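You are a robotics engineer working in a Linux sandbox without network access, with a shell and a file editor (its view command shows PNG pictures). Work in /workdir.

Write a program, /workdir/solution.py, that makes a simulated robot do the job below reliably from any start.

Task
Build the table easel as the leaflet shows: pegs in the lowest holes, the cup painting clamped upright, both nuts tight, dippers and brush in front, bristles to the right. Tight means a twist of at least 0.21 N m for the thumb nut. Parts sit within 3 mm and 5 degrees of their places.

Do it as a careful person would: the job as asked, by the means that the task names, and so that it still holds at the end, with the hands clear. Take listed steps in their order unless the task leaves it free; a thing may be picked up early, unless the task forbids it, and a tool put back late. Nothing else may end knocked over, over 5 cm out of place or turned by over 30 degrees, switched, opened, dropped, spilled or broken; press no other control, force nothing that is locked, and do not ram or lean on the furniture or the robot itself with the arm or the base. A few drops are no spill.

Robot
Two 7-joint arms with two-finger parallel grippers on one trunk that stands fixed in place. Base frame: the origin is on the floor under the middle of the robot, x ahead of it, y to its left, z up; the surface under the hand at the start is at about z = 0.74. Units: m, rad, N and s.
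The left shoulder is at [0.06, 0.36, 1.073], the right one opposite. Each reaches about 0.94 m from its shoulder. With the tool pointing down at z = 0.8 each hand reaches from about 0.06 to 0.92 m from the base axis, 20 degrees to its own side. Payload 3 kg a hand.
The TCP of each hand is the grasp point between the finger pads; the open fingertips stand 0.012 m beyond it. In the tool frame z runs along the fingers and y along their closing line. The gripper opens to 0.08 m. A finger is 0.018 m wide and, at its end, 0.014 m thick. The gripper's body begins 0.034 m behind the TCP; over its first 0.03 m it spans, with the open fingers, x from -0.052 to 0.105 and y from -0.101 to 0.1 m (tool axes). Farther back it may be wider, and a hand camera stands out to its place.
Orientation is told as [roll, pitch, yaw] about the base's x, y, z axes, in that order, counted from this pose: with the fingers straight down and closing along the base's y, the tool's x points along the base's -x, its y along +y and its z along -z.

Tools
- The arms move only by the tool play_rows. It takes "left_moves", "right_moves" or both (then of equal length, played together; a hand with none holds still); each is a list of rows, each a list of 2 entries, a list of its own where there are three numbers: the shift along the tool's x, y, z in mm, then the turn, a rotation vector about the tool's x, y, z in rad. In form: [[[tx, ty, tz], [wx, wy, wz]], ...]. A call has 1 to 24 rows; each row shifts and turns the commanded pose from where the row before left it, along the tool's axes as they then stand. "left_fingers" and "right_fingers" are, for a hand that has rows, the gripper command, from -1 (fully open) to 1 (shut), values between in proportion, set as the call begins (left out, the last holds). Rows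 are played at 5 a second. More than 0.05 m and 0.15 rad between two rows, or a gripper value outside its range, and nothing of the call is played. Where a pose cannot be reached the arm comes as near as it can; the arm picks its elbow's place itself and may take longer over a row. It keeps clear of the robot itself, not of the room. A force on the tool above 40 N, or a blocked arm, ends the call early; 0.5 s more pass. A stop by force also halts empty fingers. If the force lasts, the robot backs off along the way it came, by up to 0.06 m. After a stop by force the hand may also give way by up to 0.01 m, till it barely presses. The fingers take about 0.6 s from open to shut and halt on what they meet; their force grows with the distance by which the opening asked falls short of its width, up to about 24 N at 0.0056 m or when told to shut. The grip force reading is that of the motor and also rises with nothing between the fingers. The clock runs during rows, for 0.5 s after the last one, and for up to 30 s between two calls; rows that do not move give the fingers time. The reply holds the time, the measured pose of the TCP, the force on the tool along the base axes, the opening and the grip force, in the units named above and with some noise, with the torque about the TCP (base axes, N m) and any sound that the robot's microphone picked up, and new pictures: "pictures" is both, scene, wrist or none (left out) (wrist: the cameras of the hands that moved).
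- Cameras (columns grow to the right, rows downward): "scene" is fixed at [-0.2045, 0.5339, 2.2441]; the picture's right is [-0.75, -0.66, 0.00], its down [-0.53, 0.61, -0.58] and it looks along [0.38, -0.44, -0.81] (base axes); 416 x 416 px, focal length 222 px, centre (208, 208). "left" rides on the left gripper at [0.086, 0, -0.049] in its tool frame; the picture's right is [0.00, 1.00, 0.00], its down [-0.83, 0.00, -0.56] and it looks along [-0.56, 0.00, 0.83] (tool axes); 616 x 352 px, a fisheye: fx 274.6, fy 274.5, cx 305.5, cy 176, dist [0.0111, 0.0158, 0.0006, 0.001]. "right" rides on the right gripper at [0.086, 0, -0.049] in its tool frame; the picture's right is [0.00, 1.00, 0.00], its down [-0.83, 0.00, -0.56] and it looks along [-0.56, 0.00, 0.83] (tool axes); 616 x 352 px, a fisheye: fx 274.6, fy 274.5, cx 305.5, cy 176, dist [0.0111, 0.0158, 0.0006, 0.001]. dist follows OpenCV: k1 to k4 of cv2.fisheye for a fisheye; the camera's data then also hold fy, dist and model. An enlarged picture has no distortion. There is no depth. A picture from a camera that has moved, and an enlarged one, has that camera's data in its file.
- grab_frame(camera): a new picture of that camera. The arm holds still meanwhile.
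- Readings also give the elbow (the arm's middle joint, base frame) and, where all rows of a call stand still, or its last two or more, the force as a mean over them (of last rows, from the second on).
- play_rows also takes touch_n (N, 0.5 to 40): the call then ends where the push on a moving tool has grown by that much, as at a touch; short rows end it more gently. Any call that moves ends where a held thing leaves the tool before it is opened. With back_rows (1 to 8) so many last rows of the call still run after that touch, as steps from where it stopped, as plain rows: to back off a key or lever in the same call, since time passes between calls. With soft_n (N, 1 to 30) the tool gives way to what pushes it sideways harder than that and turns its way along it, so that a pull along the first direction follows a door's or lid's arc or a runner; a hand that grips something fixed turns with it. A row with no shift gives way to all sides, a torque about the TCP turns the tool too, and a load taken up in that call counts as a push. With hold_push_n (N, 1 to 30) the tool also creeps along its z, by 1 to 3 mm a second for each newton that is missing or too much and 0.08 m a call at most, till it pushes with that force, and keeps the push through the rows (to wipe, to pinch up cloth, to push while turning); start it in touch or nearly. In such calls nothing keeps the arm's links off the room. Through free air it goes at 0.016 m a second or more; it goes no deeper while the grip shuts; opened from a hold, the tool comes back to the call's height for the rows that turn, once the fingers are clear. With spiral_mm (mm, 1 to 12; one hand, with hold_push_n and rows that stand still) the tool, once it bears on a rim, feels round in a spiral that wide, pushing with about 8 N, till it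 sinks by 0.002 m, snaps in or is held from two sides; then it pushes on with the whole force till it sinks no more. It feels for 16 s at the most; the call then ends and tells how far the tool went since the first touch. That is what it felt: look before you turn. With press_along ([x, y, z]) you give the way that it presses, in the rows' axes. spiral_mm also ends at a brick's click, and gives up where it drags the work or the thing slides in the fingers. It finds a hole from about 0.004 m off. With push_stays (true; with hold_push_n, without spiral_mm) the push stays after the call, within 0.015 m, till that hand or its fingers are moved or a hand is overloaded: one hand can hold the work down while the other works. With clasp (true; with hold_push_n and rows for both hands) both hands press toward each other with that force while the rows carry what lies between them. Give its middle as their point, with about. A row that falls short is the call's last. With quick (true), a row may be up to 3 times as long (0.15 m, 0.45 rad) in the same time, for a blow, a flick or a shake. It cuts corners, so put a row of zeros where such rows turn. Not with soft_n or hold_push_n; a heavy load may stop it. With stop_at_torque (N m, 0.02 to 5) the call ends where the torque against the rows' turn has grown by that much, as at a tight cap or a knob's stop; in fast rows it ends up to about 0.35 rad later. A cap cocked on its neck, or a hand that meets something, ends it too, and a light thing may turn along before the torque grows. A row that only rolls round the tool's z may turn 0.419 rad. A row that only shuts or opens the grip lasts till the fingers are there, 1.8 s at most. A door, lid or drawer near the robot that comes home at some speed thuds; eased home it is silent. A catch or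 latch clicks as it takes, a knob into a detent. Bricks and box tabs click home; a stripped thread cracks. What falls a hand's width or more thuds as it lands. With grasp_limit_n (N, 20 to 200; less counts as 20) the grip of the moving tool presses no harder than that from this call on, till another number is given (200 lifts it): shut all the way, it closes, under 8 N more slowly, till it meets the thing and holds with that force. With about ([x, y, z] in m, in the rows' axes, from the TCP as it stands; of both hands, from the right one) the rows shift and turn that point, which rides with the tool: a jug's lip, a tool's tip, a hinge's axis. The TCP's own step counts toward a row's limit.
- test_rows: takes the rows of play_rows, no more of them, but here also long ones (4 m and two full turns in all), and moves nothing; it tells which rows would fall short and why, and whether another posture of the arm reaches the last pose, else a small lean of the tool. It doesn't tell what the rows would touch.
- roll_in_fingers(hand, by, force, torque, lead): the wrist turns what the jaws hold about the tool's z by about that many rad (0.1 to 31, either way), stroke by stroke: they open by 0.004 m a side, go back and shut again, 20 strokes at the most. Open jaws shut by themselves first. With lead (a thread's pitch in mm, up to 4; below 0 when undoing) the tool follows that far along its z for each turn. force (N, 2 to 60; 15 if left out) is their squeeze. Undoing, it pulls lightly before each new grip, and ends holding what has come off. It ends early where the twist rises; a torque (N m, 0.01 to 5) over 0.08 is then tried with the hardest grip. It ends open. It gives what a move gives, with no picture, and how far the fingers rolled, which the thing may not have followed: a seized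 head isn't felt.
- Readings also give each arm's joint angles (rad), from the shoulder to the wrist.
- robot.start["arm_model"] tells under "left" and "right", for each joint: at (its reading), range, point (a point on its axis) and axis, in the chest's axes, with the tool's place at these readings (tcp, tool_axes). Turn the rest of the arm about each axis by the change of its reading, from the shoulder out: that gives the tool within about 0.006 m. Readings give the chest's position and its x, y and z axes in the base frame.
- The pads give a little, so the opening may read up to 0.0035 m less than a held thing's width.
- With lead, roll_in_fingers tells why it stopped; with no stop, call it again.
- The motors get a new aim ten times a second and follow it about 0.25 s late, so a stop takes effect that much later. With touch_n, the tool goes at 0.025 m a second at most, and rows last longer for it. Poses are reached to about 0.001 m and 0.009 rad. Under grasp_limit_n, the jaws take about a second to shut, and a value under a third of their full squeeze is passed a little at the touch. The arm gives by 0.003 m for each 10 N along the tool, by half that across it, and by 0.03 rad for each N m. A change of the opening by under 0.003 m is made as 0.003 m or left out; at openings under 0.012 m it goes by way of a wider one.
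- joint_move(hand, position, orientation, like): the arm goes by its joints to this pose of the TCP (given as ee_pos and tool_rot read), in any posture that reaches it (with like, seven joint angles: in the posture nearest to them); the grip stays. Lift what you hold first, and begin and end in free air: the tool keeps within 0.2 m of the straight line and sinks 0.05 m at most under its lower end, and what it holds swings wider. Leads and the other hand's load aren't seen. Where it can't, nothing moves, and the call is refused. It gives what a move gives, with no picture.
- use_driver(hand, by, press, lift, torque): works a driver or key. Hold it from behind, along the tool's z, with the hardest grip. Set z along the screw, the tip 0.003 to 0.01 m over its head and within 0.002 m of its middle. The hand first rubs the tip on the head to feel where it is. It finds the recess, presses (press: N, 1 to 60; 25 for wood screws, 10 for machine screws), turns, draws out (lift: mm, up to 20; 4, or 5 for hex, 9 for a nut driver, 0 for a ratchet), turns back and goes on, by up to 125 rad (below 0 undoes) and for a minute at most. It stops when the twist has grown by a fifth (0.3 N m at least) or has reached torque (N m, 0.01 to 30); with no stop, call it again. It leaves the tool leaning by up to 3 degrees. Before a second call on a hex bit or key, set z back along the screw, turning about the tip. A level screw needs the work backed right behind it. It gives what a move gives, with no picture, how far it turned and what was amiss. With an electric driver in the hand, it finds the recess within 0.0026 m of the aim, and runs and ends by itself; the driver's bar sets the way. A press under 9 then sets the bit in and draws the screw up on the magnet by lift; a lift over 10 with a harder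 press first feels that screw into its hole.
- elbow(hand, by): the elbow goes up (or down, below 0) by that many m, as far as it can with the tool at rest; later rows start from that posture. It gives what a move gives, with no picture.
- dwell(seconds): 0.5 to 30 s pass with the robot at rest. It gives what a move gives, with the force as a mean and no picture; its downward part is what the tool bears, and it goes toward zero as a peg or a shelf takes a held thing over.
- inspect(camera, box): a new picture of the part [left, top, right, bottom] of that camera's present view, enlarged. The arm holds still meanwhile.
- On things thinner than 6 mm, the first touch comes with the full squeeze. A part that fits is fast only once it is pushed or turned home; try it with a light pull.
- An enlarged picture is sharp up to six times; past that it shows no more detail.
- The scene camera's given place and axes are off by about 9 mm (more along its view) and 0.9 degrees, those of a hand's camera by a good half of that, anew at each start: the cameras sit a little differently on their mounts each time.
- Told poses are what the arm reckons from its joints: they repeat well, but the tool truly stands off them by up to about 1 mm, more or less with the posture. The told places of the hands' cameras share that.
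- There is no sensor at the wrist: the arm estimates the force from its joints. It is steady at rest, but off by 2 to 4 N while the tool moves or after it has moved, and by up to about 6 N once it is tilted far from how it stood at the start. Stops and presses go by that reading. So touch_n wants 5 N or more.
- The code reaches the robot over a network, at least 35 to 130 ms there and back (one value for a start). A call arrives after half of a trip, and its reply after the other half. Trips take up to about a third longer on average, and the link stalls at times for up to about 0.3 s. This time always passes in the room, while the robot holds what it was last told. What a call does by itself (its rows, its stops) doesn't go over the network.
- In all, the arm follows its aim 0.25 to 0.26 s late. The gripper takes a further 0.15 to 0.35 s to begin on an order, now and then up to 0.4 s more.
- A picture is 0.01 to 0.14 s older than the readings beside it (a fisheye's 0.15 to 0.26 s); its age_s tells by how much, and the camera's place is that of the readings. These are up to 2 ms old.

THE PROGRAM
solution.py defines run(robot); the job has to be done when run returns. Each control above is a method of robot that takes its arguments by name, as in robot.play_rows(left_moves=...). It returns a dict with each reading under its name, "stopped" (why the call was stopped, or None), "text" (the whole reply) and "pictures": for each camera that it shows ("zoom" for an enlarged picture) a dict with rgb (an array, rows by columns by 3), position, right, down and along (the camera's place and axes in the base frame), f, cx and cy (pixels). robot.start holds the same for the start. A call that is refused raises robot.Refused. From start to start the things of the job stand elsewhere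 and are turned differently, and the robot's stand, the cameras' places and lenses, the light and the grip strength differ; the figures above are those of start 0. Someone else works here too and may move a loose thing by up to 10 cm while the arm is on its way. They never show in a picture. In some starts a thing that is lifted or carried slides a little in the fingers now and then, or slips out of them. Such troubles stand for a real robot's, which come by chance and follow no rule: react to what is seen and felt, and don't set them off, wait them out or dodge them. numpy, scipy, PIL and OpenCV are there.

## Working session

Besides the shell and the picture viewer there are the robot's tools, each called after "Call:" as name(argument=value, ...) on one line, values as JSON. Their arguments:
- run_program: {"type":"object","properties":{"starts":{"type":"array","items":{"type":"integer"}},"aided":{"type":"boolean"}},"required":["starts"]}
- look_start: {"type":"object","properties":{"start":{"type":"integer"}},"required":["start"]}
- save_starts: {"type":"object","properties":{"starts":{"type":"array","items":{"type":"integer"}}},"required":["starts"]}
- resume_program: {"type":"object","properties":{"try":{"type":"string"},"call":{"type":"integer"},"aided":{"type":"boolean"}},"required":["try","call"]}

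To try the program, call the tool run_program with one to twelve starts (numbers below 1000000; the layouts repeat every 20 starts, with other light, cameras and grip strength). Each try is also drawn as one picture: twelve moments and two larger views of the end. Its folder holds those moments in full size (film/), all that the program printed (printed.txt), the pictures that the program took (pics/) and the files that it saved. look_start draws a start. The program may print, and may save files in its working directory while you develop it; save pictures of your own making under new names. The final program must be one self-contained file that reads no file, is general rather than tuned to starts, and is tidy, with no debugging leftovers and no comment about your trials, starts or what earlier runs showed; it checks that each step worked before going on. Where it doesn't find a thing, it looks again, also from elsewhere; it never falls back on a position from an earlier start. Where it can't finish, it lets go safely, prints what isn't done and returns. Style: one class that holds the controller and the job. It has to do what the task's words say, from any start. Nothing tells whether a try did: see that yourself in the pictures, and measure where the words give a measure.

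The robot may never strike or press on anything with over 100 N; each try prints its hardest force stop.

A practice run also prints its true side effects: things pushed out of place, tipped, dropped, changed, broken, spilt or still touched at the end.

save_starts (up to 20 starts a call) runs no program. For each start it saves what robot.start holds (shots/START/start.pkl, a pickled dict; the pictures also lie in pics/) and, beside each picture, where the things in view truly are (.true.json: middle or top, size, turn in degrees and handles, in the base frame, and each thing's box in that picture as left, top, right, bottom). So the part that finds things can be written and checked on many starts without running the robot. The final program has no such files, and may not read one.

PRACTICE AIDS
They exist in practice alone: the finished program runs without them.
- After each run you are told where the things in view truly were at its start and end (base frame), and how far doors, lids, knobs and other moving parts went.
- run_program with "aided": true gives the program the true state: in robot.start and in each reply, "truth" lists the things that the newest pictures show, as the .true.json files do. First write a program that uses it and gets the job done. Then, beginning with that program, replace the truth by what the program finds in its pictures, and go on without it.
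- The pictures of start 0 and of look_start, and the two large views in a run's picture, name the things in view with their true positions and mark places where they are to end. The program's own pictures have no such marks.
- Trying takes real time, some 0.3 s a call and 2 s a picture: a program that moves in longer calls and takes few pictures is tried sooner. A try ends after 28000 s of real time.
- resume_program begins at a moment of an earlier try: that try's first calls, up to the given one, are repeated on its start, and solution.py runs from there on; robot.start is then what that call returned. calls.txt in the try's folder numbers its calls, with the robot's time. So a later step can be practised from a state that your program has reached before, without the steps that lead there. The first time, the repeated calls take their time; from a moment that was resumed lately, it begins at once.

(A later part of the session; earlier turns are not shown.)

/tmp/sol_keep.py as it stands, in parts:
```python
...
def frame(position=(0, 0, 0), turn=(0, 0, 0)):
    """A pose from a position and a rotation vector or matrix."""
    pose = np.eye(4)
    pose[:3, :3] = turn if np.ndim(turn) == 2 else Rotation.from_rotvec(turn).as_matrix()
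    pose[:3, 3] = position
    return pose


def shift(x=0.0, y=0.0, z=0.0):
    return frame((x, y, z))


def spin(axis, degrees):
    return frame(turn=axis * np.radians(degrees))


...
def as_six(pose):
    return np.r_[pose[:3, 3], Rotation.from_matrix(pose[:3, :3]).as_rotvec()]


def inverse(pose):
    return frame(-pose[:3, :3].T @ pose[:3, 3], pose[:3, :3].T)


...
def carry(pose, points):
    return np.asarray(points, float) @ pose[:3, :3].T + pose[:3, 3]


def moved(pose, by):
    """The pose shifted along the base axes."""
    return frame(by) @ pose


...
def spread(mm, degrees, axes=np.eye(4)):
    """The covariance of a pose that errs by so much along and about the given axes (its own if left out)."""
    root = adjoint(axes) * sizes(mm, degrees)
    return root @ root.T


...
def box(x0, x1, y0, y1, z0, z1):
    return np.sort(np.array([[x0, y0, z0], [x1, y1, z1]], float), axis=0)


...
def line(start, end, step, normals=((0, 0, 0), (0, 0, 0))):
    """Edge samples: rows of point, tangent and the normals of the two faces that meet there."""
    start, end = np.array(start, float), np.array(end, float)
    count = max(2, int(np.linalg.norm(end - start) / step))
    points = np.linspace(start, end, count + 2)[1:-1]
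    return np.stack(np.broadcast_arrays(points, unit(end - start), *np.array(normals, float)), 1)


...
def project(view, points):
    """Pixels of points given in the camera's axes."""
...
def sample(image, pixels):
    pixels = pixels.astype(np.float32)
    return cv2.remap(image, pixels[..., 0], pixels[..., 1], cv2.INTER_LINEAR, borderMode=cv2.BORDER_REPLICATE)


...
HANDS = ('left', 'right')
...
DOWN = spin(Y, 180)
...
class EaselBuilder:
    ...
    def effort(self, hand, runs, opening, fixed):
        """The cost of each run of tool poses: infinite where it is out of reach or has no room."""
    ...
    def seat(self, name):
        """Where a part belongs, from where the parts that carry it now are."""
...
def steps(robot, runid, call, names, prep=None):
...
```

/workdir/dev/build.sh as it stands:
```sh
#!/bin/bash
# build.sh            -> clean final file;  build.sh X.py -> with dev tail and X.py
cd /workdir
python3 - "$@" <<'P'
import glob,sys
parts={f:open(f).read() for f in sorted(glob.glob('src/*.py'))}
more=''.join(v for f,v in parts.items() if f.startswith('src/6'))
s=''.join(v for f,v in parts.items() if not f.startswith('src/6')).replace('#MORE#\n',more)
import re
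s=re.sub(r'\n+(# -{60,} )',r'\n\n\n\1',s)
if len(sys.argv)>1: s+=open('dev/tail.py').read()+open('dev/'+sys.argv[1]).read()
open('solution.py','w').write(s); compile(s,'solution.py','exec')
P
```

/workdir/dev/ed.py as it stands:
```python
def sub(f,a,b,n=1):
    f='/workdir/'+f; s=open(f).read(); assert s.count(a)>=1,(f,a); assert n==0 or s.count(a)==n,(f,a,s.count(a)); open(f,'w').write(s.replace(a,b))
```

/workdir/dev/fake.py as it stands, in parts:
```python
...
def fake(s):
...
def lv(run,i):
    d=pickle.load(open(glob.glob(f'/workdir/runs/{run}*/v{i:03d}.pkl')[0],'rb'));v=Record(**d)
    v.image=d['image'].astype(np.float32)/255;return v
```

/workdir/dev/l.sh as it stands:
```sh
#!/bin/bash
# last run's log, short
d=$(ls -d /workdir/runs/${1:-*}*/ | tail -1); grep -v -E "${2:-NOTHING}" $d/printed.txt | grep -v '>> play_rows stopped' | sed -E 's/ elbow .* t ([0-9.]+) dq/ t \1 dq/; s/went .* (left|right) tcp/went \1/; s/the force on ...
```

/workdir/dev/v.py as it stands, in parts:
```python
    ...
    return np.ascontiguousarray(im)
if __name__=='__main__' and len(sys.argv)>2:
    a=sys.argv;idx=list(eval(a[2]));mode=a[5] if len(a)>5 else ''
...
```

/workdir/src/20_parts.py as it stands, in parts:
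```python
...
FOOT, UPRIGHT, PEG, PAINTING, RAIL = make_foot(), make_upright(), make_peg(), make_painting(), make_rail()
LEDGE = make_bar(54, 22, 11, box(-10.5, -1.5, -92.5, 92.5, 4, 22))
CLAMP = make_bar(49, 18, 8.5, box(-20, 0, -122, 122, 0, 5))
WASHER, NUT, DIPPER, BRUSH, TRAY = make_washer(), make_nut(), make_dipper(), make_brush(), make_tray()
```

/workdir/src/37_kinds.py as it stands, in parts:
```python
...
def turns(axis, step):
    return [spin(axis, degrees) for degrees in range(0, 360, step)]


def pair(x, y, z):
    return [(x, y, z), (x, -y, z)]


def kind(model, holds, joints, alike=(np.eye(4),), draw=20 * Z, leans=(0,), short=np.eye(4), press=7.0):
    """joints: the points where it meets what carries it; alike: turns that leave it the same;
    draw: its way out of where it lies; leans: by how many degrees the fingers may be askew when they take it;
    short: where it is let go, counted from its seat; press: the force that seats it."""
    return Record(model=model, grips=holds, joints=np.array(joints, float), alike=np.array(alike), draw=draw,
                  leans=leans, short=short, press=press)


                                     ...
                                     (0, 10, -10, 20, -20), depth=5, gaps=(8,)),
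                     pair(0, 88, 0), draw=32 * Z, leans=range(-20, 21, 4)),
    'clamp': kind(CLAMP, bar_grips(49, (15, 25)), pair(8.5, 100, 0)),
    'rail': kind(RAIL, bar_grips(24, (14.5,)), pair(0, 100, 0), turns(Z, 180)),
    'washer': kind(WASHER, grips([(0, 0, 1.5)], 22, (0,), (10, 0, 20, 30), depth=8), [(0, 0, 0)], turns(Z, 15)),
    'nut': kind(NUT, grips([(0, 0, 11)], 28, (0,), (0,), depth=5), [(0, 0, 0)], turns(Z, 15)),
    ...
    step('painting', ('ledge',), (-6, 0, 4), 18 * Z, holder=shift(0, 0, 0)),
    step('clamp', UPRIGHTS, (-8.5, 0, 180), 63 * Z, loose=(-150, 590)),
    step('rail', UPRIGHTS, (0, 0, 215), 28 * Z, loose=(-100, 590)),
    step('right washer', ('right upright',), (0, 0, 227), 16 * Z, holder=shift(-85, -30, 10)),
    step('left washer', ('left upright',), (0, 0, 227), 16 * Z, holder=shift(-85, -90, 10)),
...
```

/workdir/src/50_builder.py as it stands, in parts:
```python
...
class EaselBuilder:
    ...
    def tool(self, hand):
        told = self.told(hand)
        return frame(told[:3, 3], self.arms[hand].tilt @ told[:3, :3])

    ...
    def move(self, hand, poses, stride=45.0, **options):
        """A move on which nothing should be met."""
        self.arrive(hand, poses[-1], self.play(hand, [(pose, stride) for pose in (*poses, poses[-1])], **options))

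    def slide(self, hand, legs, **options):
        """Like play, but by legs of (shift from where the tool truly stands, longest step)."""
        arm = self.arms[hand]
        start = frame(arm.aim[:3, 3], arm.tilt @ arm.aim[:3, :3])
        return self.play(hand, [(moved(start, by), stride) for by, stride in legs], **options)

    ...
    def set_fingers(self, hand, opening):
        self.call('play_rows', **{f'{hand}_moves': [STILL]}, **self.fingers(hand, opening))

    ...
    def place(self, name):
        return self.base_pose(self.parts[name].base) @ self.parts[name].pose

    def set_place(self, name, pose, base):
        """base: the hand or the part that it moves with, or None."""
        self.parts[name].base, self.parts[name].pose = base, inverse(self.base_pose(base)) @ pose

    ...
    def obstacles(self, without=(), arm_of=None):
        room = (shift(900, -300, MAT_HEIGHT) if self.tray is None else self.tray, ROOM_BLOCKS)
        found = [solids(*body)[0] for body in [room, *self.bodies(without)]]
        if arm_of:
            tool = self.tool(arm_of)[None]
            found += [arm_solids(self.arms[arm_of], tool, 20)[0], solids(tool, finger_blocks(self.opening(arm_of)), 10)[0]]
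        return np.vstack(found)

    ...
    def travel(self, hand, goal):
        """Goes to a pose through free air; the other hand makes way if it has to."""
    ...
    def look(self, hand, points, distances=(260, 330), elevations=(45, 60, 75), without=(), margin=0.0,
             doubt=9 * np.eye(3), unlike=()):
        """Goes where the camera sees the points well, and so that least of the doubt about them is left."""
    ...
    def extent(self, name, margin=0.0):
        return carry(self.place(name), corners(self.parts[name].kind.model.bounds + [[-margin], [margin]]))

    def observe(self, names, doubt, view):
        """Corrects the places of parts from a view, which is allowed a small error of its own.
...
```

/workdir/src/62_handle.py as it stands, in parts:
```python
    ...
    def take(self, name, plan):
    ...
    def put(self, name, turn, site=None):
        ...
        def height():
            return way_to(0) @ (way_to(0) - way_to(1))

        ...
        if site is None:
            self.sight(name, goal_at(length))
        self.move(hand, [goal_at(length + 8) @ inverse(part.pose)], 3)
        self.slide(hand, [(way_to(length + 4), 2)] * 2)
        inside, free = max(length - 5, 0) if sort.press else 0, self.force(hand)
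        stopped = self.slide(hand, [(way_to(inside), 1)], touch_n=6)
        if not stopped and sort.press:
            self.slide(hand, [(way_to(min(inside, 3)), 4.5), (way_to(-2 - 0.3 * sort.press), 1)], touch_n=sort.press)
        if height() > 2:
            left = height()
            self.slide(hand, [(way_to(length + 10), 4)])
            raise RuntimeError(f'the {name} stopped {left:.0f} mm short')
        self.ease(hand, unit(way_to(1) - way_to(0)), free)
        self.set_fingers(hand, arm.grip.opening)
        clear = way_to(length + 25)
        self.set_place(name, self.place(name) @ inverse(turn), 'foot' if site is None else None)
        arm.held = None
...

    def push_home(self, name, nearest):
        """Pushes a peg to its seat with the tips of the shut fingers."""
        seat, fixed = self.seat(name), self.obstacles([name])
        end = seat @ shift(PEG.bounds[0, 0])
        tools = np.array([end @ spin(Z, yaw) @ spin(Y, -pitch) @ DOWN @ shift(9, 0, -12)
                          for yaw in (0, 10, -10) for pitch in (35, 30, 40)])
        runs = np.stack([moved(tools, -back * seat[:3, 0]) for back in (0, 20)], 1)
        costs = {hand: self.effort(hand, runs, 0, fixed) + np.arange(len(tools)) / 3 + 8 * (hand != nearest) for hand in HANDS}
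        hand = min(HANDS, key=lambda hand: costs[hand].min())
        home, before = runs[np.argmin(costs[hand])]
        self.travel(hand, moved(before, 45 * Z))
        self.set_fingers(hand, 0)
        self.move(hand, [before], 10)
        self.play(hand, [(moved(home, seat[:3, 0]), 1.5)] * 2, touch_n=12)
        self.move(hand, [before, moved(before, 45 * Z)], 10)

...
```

View /tmp/a.png

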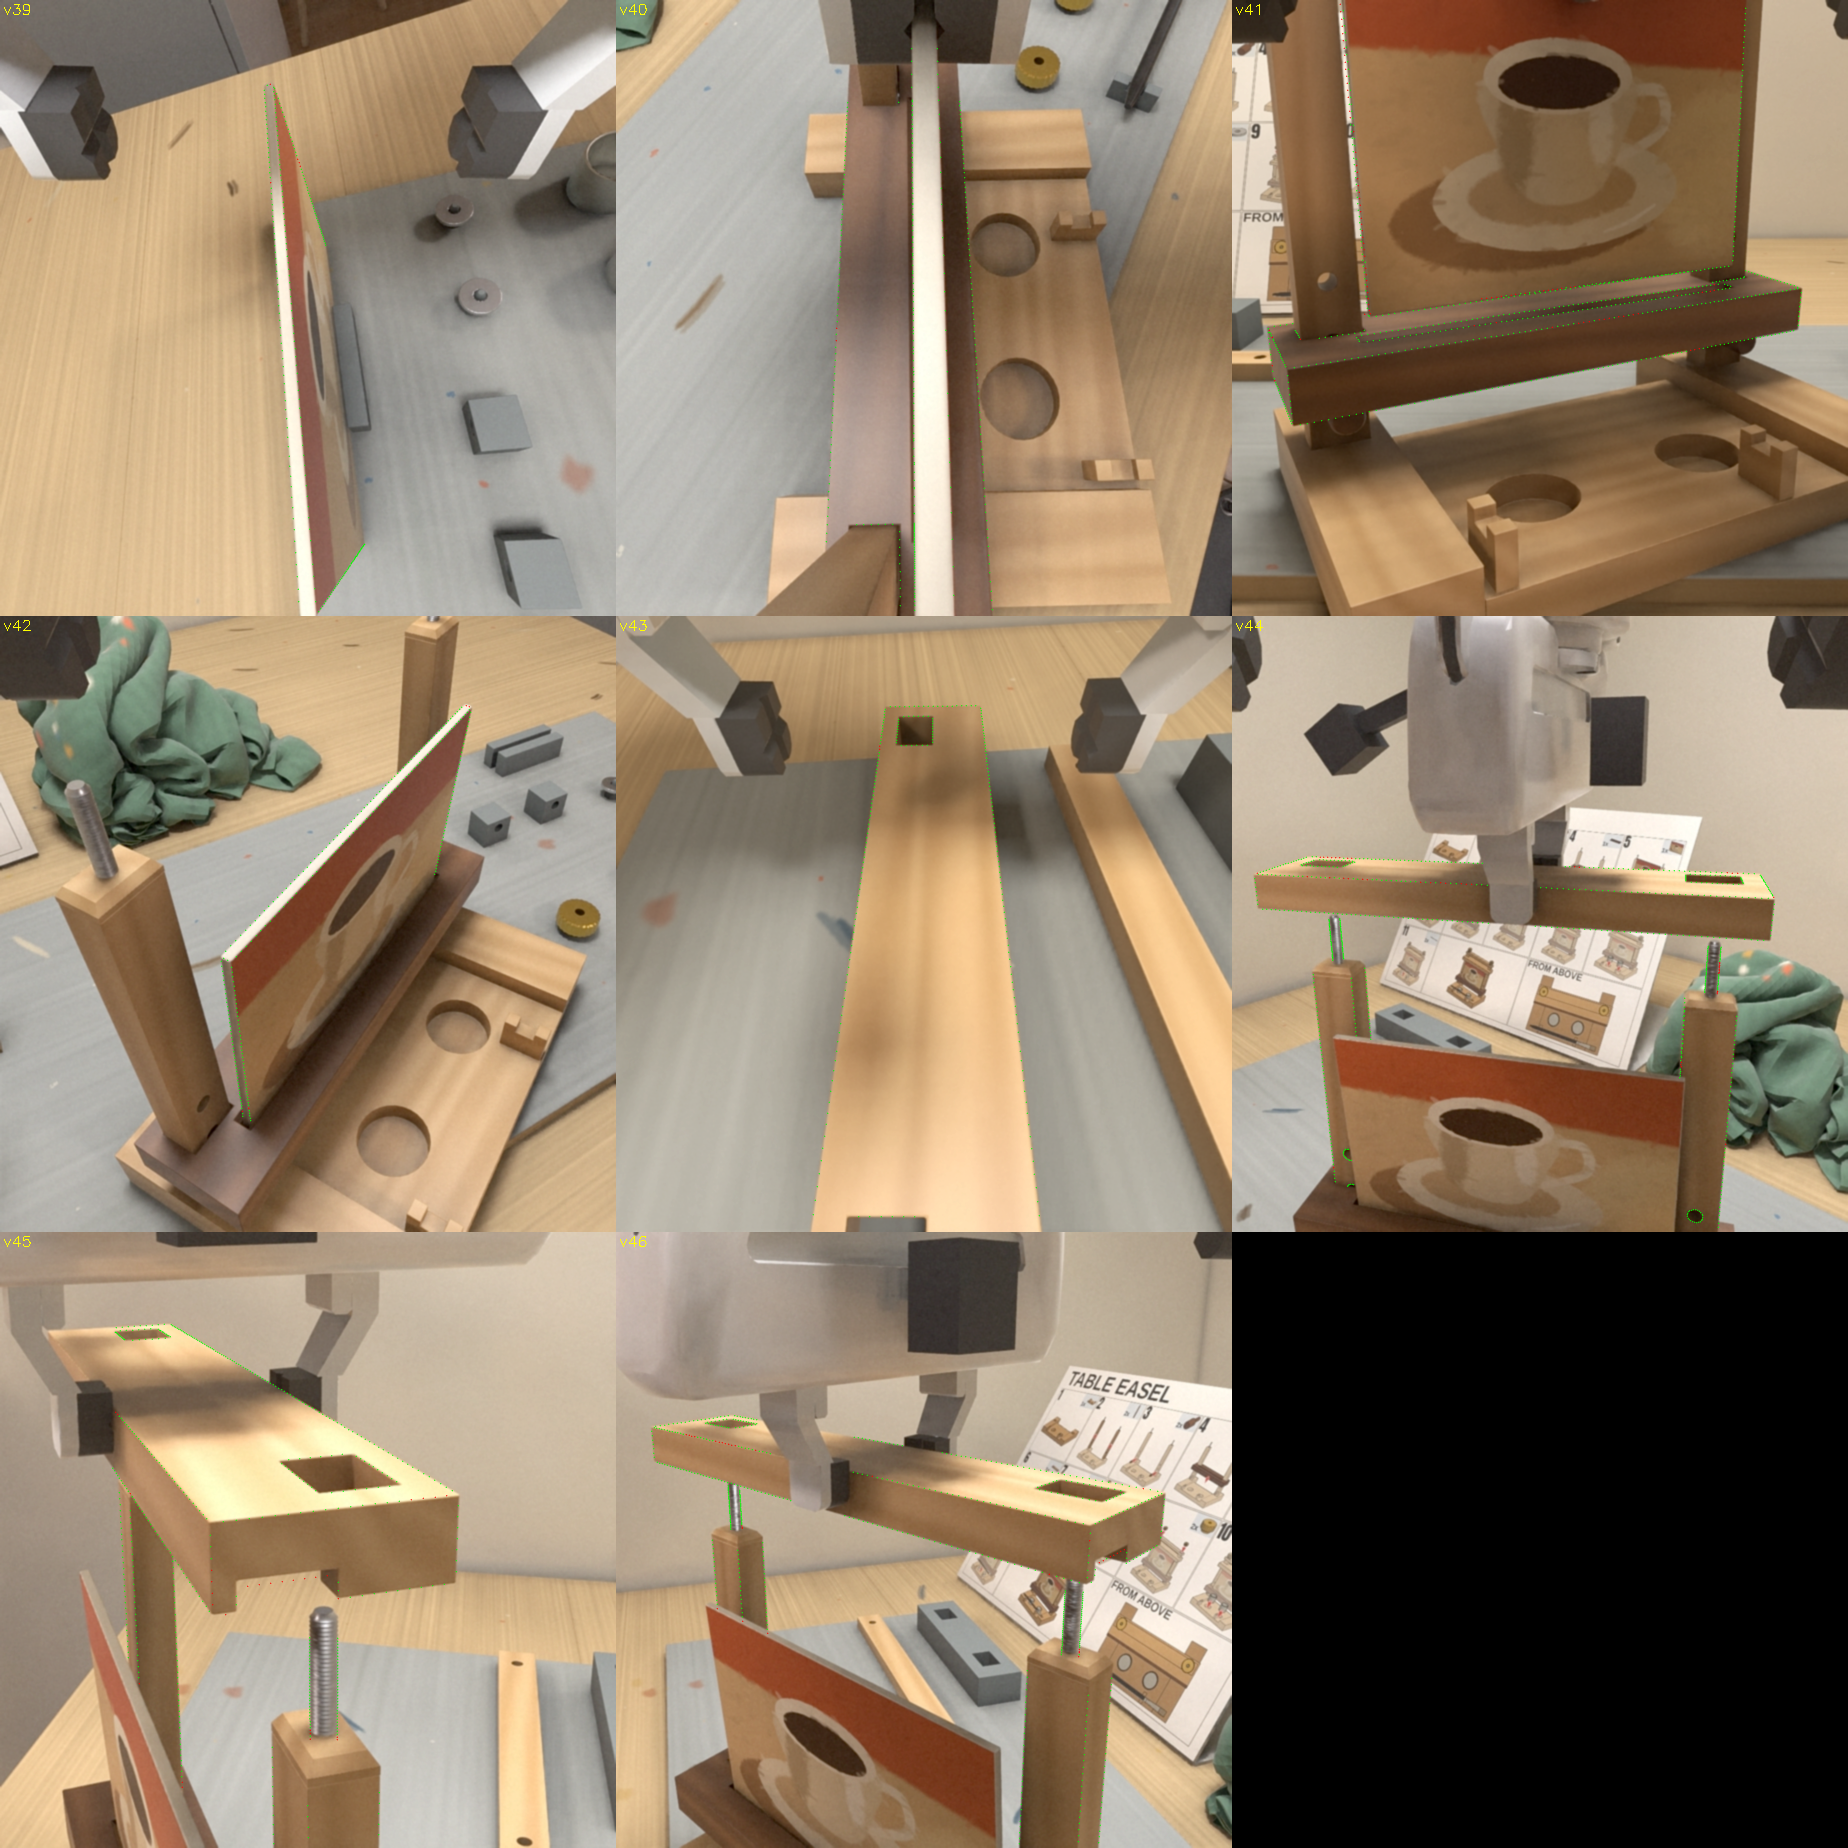

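View /workdir/runs/027_start3/film.png

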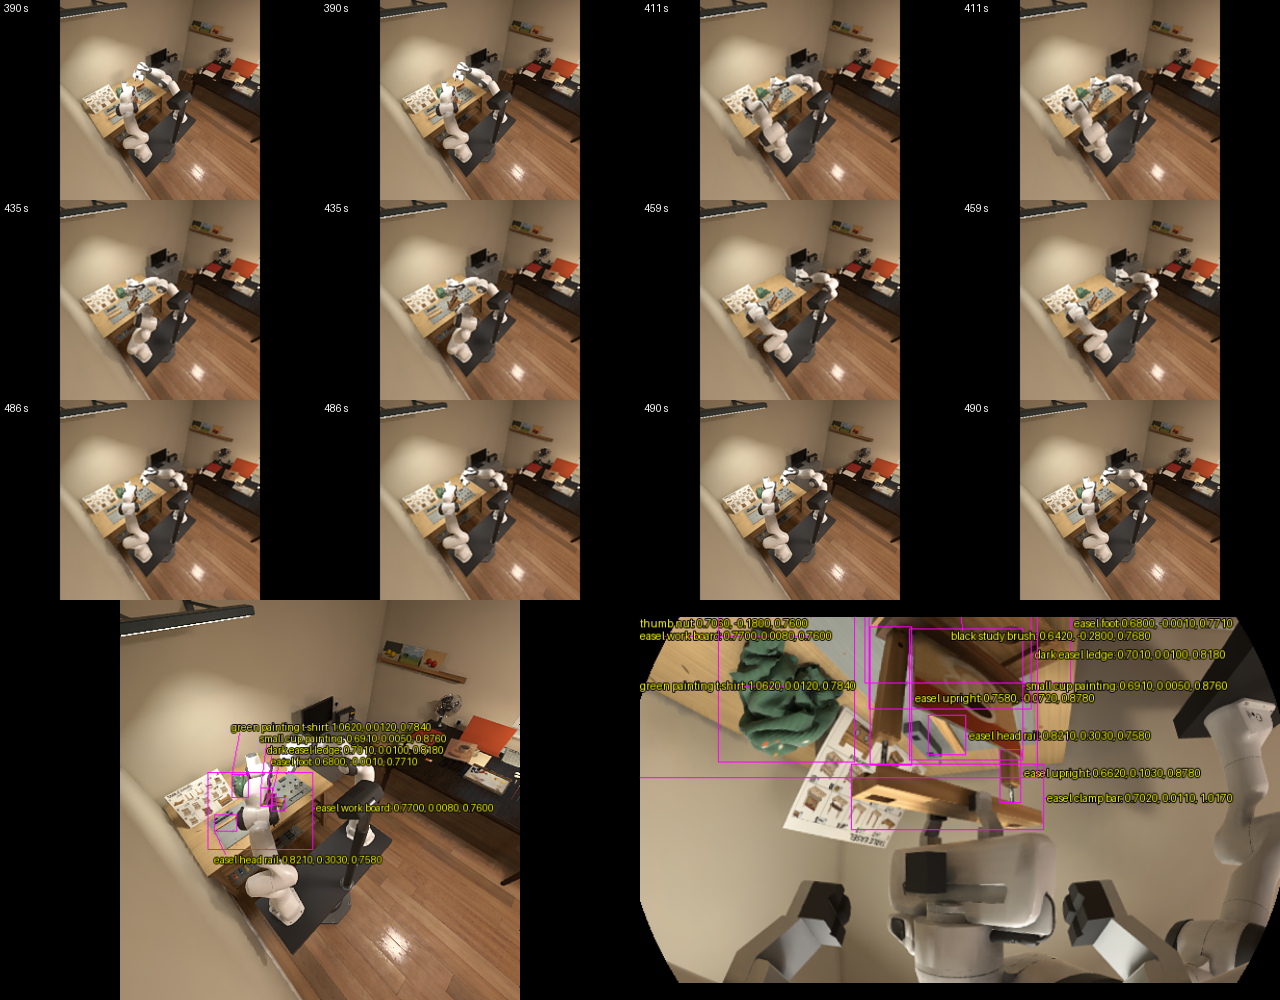

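```bash
cd /workdir; cat > /tmp/m.py <<'E'
exec(open('/workdir/dev/fake.py').read())
def rect(v,pose,origin,ax,ay,w,h,k=14):
    g=np.array(origin,float)+np.arange(w*k)[None,:,None]/k*np.array(ax)+np.arange(h*k)[:,None,None]/k*np.array(ay)
    px=project(v,carry(inverse(v.camera)@pose,g))
    im=(sample(v.image,px)[...,::-1]**1.3*255).clip(0,255).astype(np.uint8).copy()
    for i in range(0,w,5): cv2.line(im,(i*k,0),(i*k,12),(0,0,255),1); cv2.putText(im,str(int(np.dot(origin,np.abs(ax))+i*np.sum(ax))),(i*k,26),0,.4,(0,0,255))
    for j in range(0,h,2): cv2.line(im,(0,j*k),(12,j*k),(0,0,255),1); cv2.putText(im,str(int(np.dot(origin,np.abs(ay))+j*np.sum(ay))),(14,j*k+4),0,.4,(0,0,255))
    return im
if __name__=='__main__':
    v=lv('027',45);p=v.fits[0]['pose']
    a=rect(v,p,(-30,-122,22),X,-Z,60,28)
    v=lv('027',46);p=v.fits[0]['pose']
    b=rect(v,p,(-30,-122,22),X,-Z,60,28)
    v=lv('027',41);p=v.fits[1]['pose']
    c=rect(v,p,(-30,115,22),X,-Y,60,40)
    v=lv('027',40);p=v.fits[1]['pose']
    d=rect(v,p,(-30,115,22),X,-Y,60,40)
    cv2.imwrite('/tmp/a.png',np.hstack([np.vstack([a,c]),np.vstack([b,d])]))
E
cp /tmp/m.py dev/rect.py; python3 /tmp/m.py
```

```text
(no output)
```

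View /tmp/a.png

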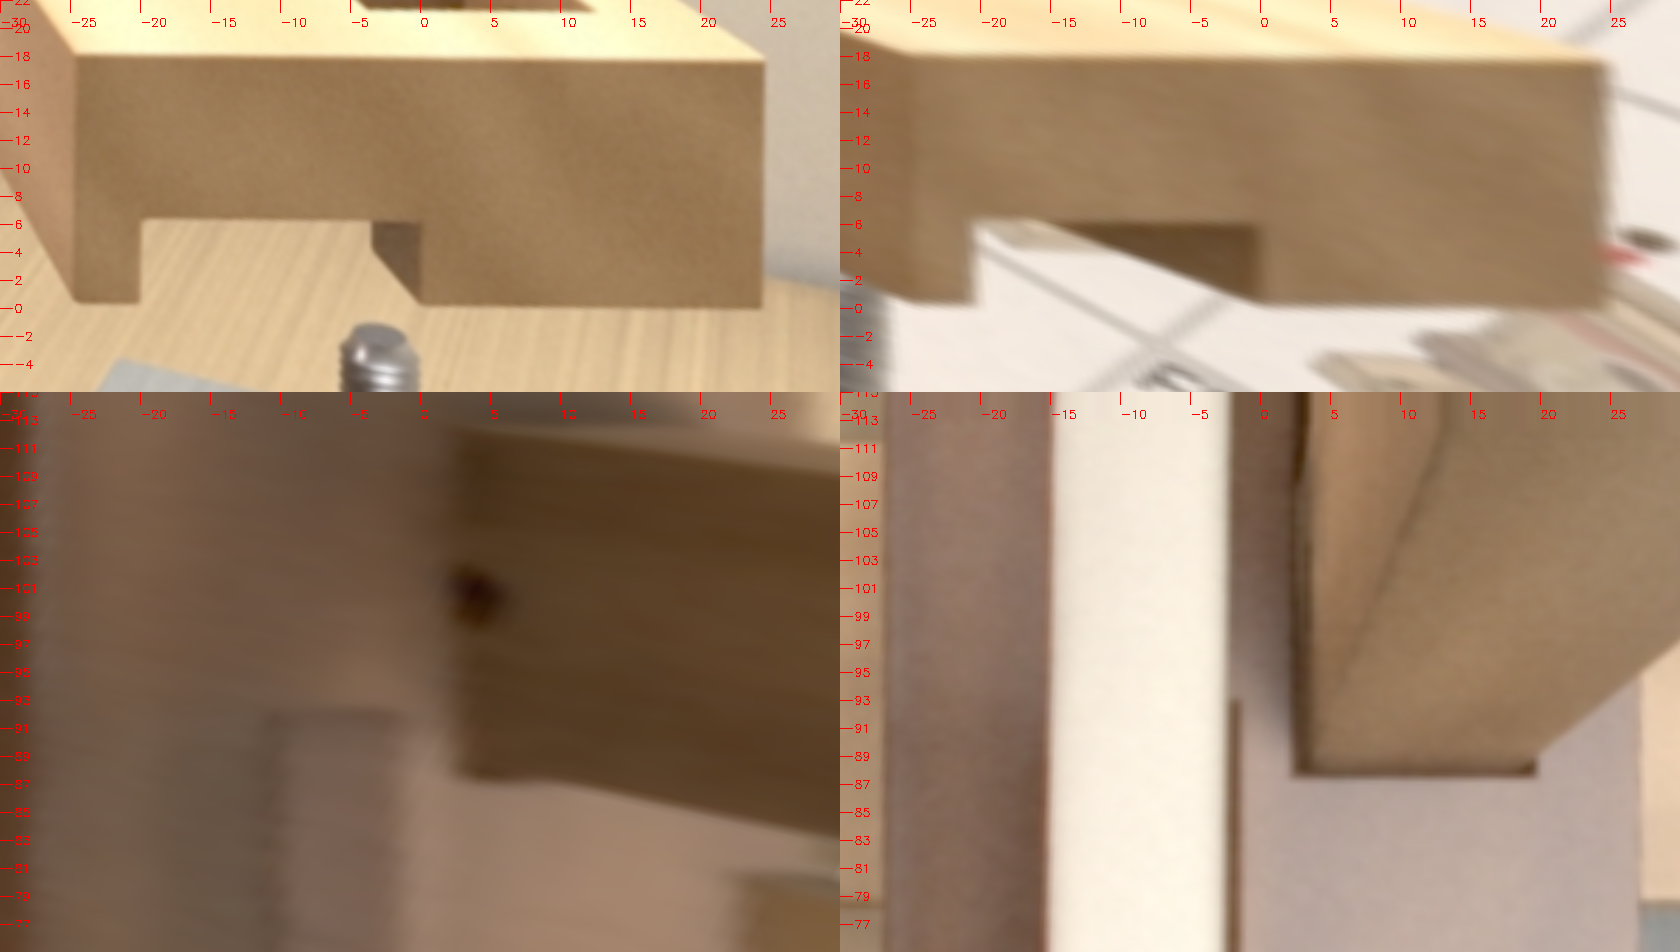

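```bash
cd /workdir; python3 - <<'E'
exec(open('/workdir/dev/ed.py').read())
sub('src/20_parts.py',"box(-20, 0, -122, 122, 0, 5)","box(-20, 0, -122, 122, 0, 6)")
sub('src/37_kinds.py',"(-8.5, 0, 180), 63 * Z","(-8.5, 0, 178), 65 * Z")
sub('src/37_kinds.py',"short=np.eye(4), press=7.0):","short=np.eye(4), press=7.0,\n         slack=2.0):")
sub('src/37_kinds.py','press: the force that seats it."""','press: the force that seats it;\n    slack: how far before that it may come to rest."""')
sub('src/37_kinds.py',"short=short, press=press)","short=short, press=press, slack=slack)")
sub('src/37_kinds.py',"leans=range(-20, 21, 4)),","leans=range(-20, 21, 4), short=spin(Y, -1)),")
sub('src/37_kinds.py',"pair(8.5, 100, 0)),","pair(8.5, 100, 0), slack=8),")
sub('src/37_kinds.py',"depth=8), [(0, 0, 0)], turns(Z, 15)),","depth=8), [(0, 0, 0)], turns(Z, 15),\n                   short=shift(z=6), press=0),")
sub('src/37_kinds.py',"(0, 0, 227), 16 * Z","(0, 0, 227), 10 * Z",2)
s=open('src/62_handle.py').read()
i=s.index("    def push_home(")
s=s[:i]+'''    def push(self, name, spot, pitches, nearest):
        """Pushes a part along the x axis of spot with the tips of the shut fingers, till they are at that spot."""
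        fixed = self.obstacles([name])
        tools = np.array([spot @ spin(Z, yaw) @ spin(Y, -pitch) @ DOWN @ shift(9, 0, -12)
                          for yaw in (0, 10, -10) for pitch in pitches])
        runs = np.stack([moved(tools, -back * spot[:3, 0]) for back in (0, 20)], 1)
        costs = {hand: self.effort(hand, runs, 0, fixed) + np.arange(len(tools)) / 3 + 8 * (hand != nearest) for hand in HANDS}
        hand = min(HANDS, key=lambda hand: costs[hand].min())
        if costs[hand].min() == np.inf:
            raise RuntimeError(f'there is no room to push the {name}')
        end, before = runs[np.argmin(costs[hand])]
        self.travel(hand, before @ shift(z=-45))
        self.set_fingers(hand, 0)
        self.move(hand, [before], 10)
        self.slide(hand, [((end - self.tool(hand))[:3, 3], 1.5)] * 2, touch_n=12)
        self.move(hand, [before, before @ shift(z=-45)], 10)
        return hand

    def review(self, name, hand, doubt):
        """Looks at a part that has been let go, and at what carries it; tells how far it is from its seat."""
        names = [name, *self.parts[name].on]
        view = self.look(hand, self.extent(name), (300, 360), (30, 45), [name], margin=35)
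        if name not in self.observe(names, block_diag(doubt, *[spread(1, 0.4)] * len(names[1:])), view)[0]:
            raise RuntimeError(f'the {name} is not where it was put')

    def straighten_painting(self, hand):
        """The painting leans forward in its groove; under the clamp it stays as it is pushed."""
        for _ in range(3):
            self.review('painting', hand, spread((0.7, 1.5, 0.7), (0.3, 2.5, 0.3)))
            upright = frame(self.place('painting')[:3, 3], self.seat('clamp')[:3, :3])
            if as_six(inverse(upright) @ self.place('painting'))[4] > np.radians(-1.2):
                return
            hand = self.push('painting', upright @ shift(-2, 0, 85), (55, 50, 60, 45, 65), hand)
            self.set_place('painting', upright, 'foot')

    def install(self, name, site=None):
        part = self.parts[name]
        plan = self.plan(name, self.place(name), self.seat(name) @ part.kind.short if site is None else site, part.entry)
        self.take(name, plan)
        self.put(name, plan.turn, site)
        if part.kind.model is PEG:
            self.push(name, self.seat(name) @ shift(PEG.bounds[0, 0] + 1), (35, 30, 40), plan.hand)
        if part.kind.model is CLAMP:
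            self.straighten_painting(plan.hand)
        if part.on:
            self.set_place(name, self.seat(name), 'foot')
        self.review(name, plan.hand, spread(2, 2) if part.on else spread((2, 2, 0.5), (0.1, 0.1, 1)))
'''
s=s.replace("if height() > 2:","if height() > sort.slack:")
open('src/62_handle.py','w').write(s)
E
cat > dev/x.py <<'E'
def run(robot):
    steps(robot,'027',239,['clamp','rail','right washer','left washer'])
E
dev/build.sh x.py
```

```text
(no output)
```

Call:
resume_program(try="027_start3", call=239)

```text
start 3: the program ran to its end; ended at 544 s after 51 calls; force stops 0; side effects: none; picture: runs/028_start3/film.png
truly, at the start (base frame, m): easel foot middle [0.693, -0.003, 0.771], turned 88.0 degrees; easel upright middle [0.889, 0.367, 0.877], turned -91.0 degrees; ledge peg middle [0.808, -0.192, 0.768], turned -91.0 degrees; thick washer middle [0.806, -0.322, 0.763], turned -91.0 degrees; small steel dipper middle [0.721, -0.321, 0.767], turned -91.0 degrees; easel upright middle [0.887, 0.267, 0.877], turned -91.0 degrees; ledge peg middle [0.807, -0.252, 0.768], turned -91.0 degrees; thick washer middle [0.806, -0.382, 0.763], turned -91.0 degrees; small steel dipper middle [0.721, -0.381, 0.767], turned -91.0 degrees; dark easel ledge middle [0.599, 0.353, 0.76], turned -87.0 degrees; small cup painting middle [0.891, -0.293, 0.817], turned -91.0 degrees; easel clamp bar middle [0.745, 0.331, 0.761], turned 85.0 degrees; easel head rail middle [0.821, 0.303, 0.758], turned -91.0 degrees; black study brush middle [0.642, -0.28, 0.768], turned -91.0 degrees; thumb nut middle [0.706, -0.18, 0.76], turned 99.0 degrees; thumb nut middle [0.708, -0.258, 0.76], turned -137.0 degrees
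truly, at the end (base frame, m): easel foot middle [0.681, 0.0, 0.771], turned -61.0 degrees; easel upright middle [0.663, 0.104, 0.877], turned 119.0 degrees; thick washer middle [0.806, -0.322, 0.763], turned -91.0 degrees; small steel dipper middle [0.721, -0.321, 0.767], turned -91.0 degrees; easel upright middle [0.759, -0.072, 0.877], turned -61.0 degrees; thick washer middle [0.806, -0.382, 0.763], turned -91.0 degrees; small steel dipper middle [0.721, -0.381, 0.767], turned -91.0 degrees; dark easel ledge middle [0.702, 0.01, 0.818], turned -61.0 degrees; small cup painting middle [0.694, 0.006, 0.876], turned -61.0 degrees; easel clamp bar middle [0.703, 0.012, 0.943], turned -61.0 degrees; easel head rail middle [0.821, 0.303, 0.758], turned -91.0 degrees; black study brush middle [0.642, -0.28, 0.768], turned -91.0 degrees; thumb nut middle [0.706, -0.18, 0.76], turned 99.0 degrees; thumb nut middle [0.708, -0.258, 0.76], turned -137.0 degrees; easel work board middle [0.77, 0.008, 0.76], turned -91.0 degrees
  0.84  2.06] t 519.4 dq 0.01
[279]    fingers left 0 0.0 17.9 F [ 1.2 -0.1  1.3]
[280]    play left {} to [662.46 -11.   896.27] err [ 0.14 -0.4   0.23] [-2.65  1.48 -0.66] F [ 1.8 -3.2  1.9] w 0.0
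[281]    slide left {'touch_n': 12} by [17.32 10.15 -0.05] left [0.72 1.15 0.15] F [-1.8 -2.   2. ] w 0.0
[282]    play left {} to [632.1  -27.86 924.88] err [ 0.2  -0.74  0.02] [-1.11  1.49  0.61] F [1.7 0.7 0.7] w 0.0
[283]    went [(632, -29, 925), (592, -52, 1056)] left tcp [ 592.  -52. 1056.] tw 116 lean 0.18 elbow [ 203.  237. 1340.] side 1 q [ 0.72  0.36 -0.02  1.64 -0.19  1.09  1.31] t 530.8 dq 0.01
[284]    fingers left 80.0 79.8 0.0 F [-0.3 -2.   2.6]
[285]    fit v49 PAINTING score 0.87 n 86 change [ 0.6  -0.15  0.    0.05 -2.2  -0.02]
[285]    fit v49 LEDGE score 0.68 n 345 change [ 2.12 -0.25 -0.6   0.25 -1.4   0.16]
[285]    obs painting [695.53   7.12 810.79] [-0.12 -2.54 29.18]
[285]    obs ledge [700.52   9.68 807.9 ] [-0.11 -2.26 28.86]
[286]    went [(592, -52, 1056), (632, -28, 925)] left tcp [632. -28. 925.] tw 114 lean 0.75 elbow [ 220.  185. 1297.] side -2 q [ 0.89  0.56 -0.17  1.79 -1.11  0.84  2.07] t 534.7 dq 0.01
[287]    fingers left 0 0.0 15.1 F [ 4.3 -1.2  1.4]
[288]    play left {} to [662.45 -11.08 896.27] err [ 0.25  0.28 -0.07] [-0.88  0.49 -0.02] F [ 1.5 -1.1  1.1] w 0.0
[289]    slide left {'touch_n': 12} by [17.21  9.46  0.25] left [ 0.61 -0.14  0.45] F [-1.3 -1.8  1. ] w 0.0
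[290]    play left {} to [632.09 -27.95 924.88] err [0.41 0.65 0.02] [-0.88  0.49 -0.02] F [ 2.4 -1.2  1.2] w 0.0
[290] ent call last):
  File "solution.py", line 1385, in steps
    for n in names: b.install(n, b.site if n == 'foot' else None)
                    ~~~~~~~~~^^^^^^^^^^^^^^^^^^^^^^^^^^^^^^^^^^^^
  File "solution.py", line 1339, in g
    r = f(self, *a, **k)
  File "solution.py", line 1294, in install
    self.review(name, plan.hand, spread(2, 2) if part.on else spread((2, 2, 0.5), (0.1, 0.1, 1)))
    ~~~~~~~~~~~^^^^^^^^^^^^^^^^^^^^^^^^^^^^^^^^^^^^^^^^^^^^^^^^^^^^^^^^^^^^^^^^^^^^^^^^^^^^^^^^^^
  File "solution.py", line 1269, in review
    view = self.look(hand, self.extent(name), (300, 360), (30, 45), [name], margin=35)
  File "solution.py", line 935, in look
    self.travel(hand, tools[np.argmin(cost)])
    ~~~~~~~~~~~^^^^^^^^^^^^^^^^^^^^^^^^^^^^^^
  File "solution.py", line 864, in travel
    raise RuntimeError(f'no free way for the {hand} hand')
RuntimeError: no free way for the left hand

[290] === STATE crash robot time 543.9 real 171
```

```bash
cd /workdir; dev/l.sh 028 'NOTHING' 200 | sed -n 28,66p; python3 dev/v.py 028 'range(47,50)' 3 616
```

```text
[255]    obs left upright [662.05 103.25 758.09] [-0.09 -0.61 29.14]
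[255]    gap [0.37 0.66 0.63] off [ 2.76  0.88 75.66]
[256]    went right [ 655. -188. 1108.] tw 20 lean 0.62 t 477.2 dq 0.02
[257]    fit v46 CLAMP score 0.82 n 367 change [ 2.24  1.88  0.19  0.14 -0.37  0.45]
[257]    fit v46 UPRIGHT score 0.84 n 152 change [-0.59 -0.82  0.   -0.09 -0.19  0.23]
[257]    fit v46 UPRIGHT score 0.85 n 123 change [ 0.17 -0.56  0.   -0.01 -0.05 -0.03]
[257]    obs clamp [ 702.73   13.04 1011.11] [ 0.09 -0.21 29.22]
[257]    obs right upright [759.09 -71.7  756.78] [-0.2  -0.44 28.93]
[257]    obs left upright [662.07 103.31 758.11] [-0.1  -0.6  29.13]
[257]    gap [0.31 0.64 0.6 ] off [ 2.59  0.73 75.73]
[258]    play left {} to [ 708.3    -2.59 1023.11] err [ 0.4   0.19 -0.21] [ 1.56 -3.73  6.17] F [ 0.1 -0.8  1.6] w 48.8
[259]    slide left {} by [-0.48 -0.12 -3.71] left [-0.68 -0.02 -0.21] F [ 0.1 -1.4  0.5] w 48.8
[260]    slide left {'touch_n': 6} by [-0.57  0.01 -9.2 ] left [ 0.83 -0.19  0.3 ] F [-1.5 -0.2  1.1] w 48.8
[261]    STOP stopped in row 16 (left hand): touch
[261]    slide left {'touch_n': 7.0} by [  1.4   -0.07 -63.81] left [  0.2    0.23 -10.21] F [ 1.2 -1.6  2.7] w 48.8
[262]    fingers left 61 60.699999999999996 0.0 F [ 1.  -1.7  1.7]
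[263]    slide left {} by [-1.08 -0.64 83.8 ] left [0.02 0.16 0.2 ] F [ 0.9 -0.2  0.9] w 60.7
[264]    went left [ 632.  108. 1055.] tw 7 lean 0.12 t 491.7 dq 0.05
[265]    fingers left 80.0 79.8 0.0 F [ 1.4 -0.5  1.4]
[266]    fit v47 PAINTING score 0.76 n 52 change [ 1.27 -0.17  0.   -0.01 -1.03 -0.26]
[266]    fit v47 LEDGE score 0.79 n 141 change [ 0.85 -0.88 -0.81  0.11 -1.14 -0.17]
[266]    obs painting [695.47   7.4  810.79] [ 0.17 -4.99 29.12]
[266]    obs ledge [700.09   9.47 808.27] [-0.08 -1.28 28.74]
[269]    went left [632. -28. 925.] tw 113 lean 0.75 t 500.9 dq 0.26
[270]    fingers left 0 0.0 17.5 F [ 1.5 -1.   1.5]
[271]    play left {} to [662.4  -10.8  896.27] err [-0.3  -0.5  -0.17] [ 3.58 -5.52 -1.25] F [ 1.1 -1.3  1.2] w 0.0
[272]    slide left {'touch_n': 12} by [17.76 10.24  0.35] left [ 0.66  1.34 -0.55] F [-3.  -2.4  1.7] w 0.0
[273]    play left {} to [632.03 -27.67 924.88] err [ 0.27 -0.53  0.42] [ 3.58 -5.52 -1.25] F [ 2.6 -0.8  1.3] w 0.0
[274]    went right [ 460. -360. 1102.] tw -46 lean 0.00 t 513.3 dq 0.01
[275]    went left [ 592.  -51. 1056.] tw 116 lean 0.18 t 515.5 dq 0.02
[276]    fingers left 80.0 80.0 0.1 F [ 0.3 -0.6  2.1]
[277]    fit v48 PAINTING score 0.86 n 86 change [ 0.68 -0.17  0.    0.06 -2.42 -0.02]
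[277]    fit v48 LEDGE score 0.69 n 339 change [ 2.29  0.05 -0.79 -0.03 -1.93  0.14]
[277]    obs painting [695.54   7.2  810.79] [-0.11 -2.73 29.17]
[277]    obs ledge [700.24   9.6  808.03] [-0.15 -1.86 28.83]
[278]    went left [632. -28. 925.] tw 114 lean 0.75 t 519.4 dq 0.01
[279]    fingers left 0 0.0 17.9 F [ 1.2 -0.1  1.3]
[280]    play left {} to [662.46 -11.   896.27] err [ 0.14 -0.4   0.23] [-2.65  1.48 -0.66] F [ 1.8 -3.2  1.9] w 0.0
[281]    slide left {'touch_n': 12} by [17.32 10.15 -0.05] left [0.72 1.15 0.15] F [-1.8 -2.   2. ] w 0.0
```

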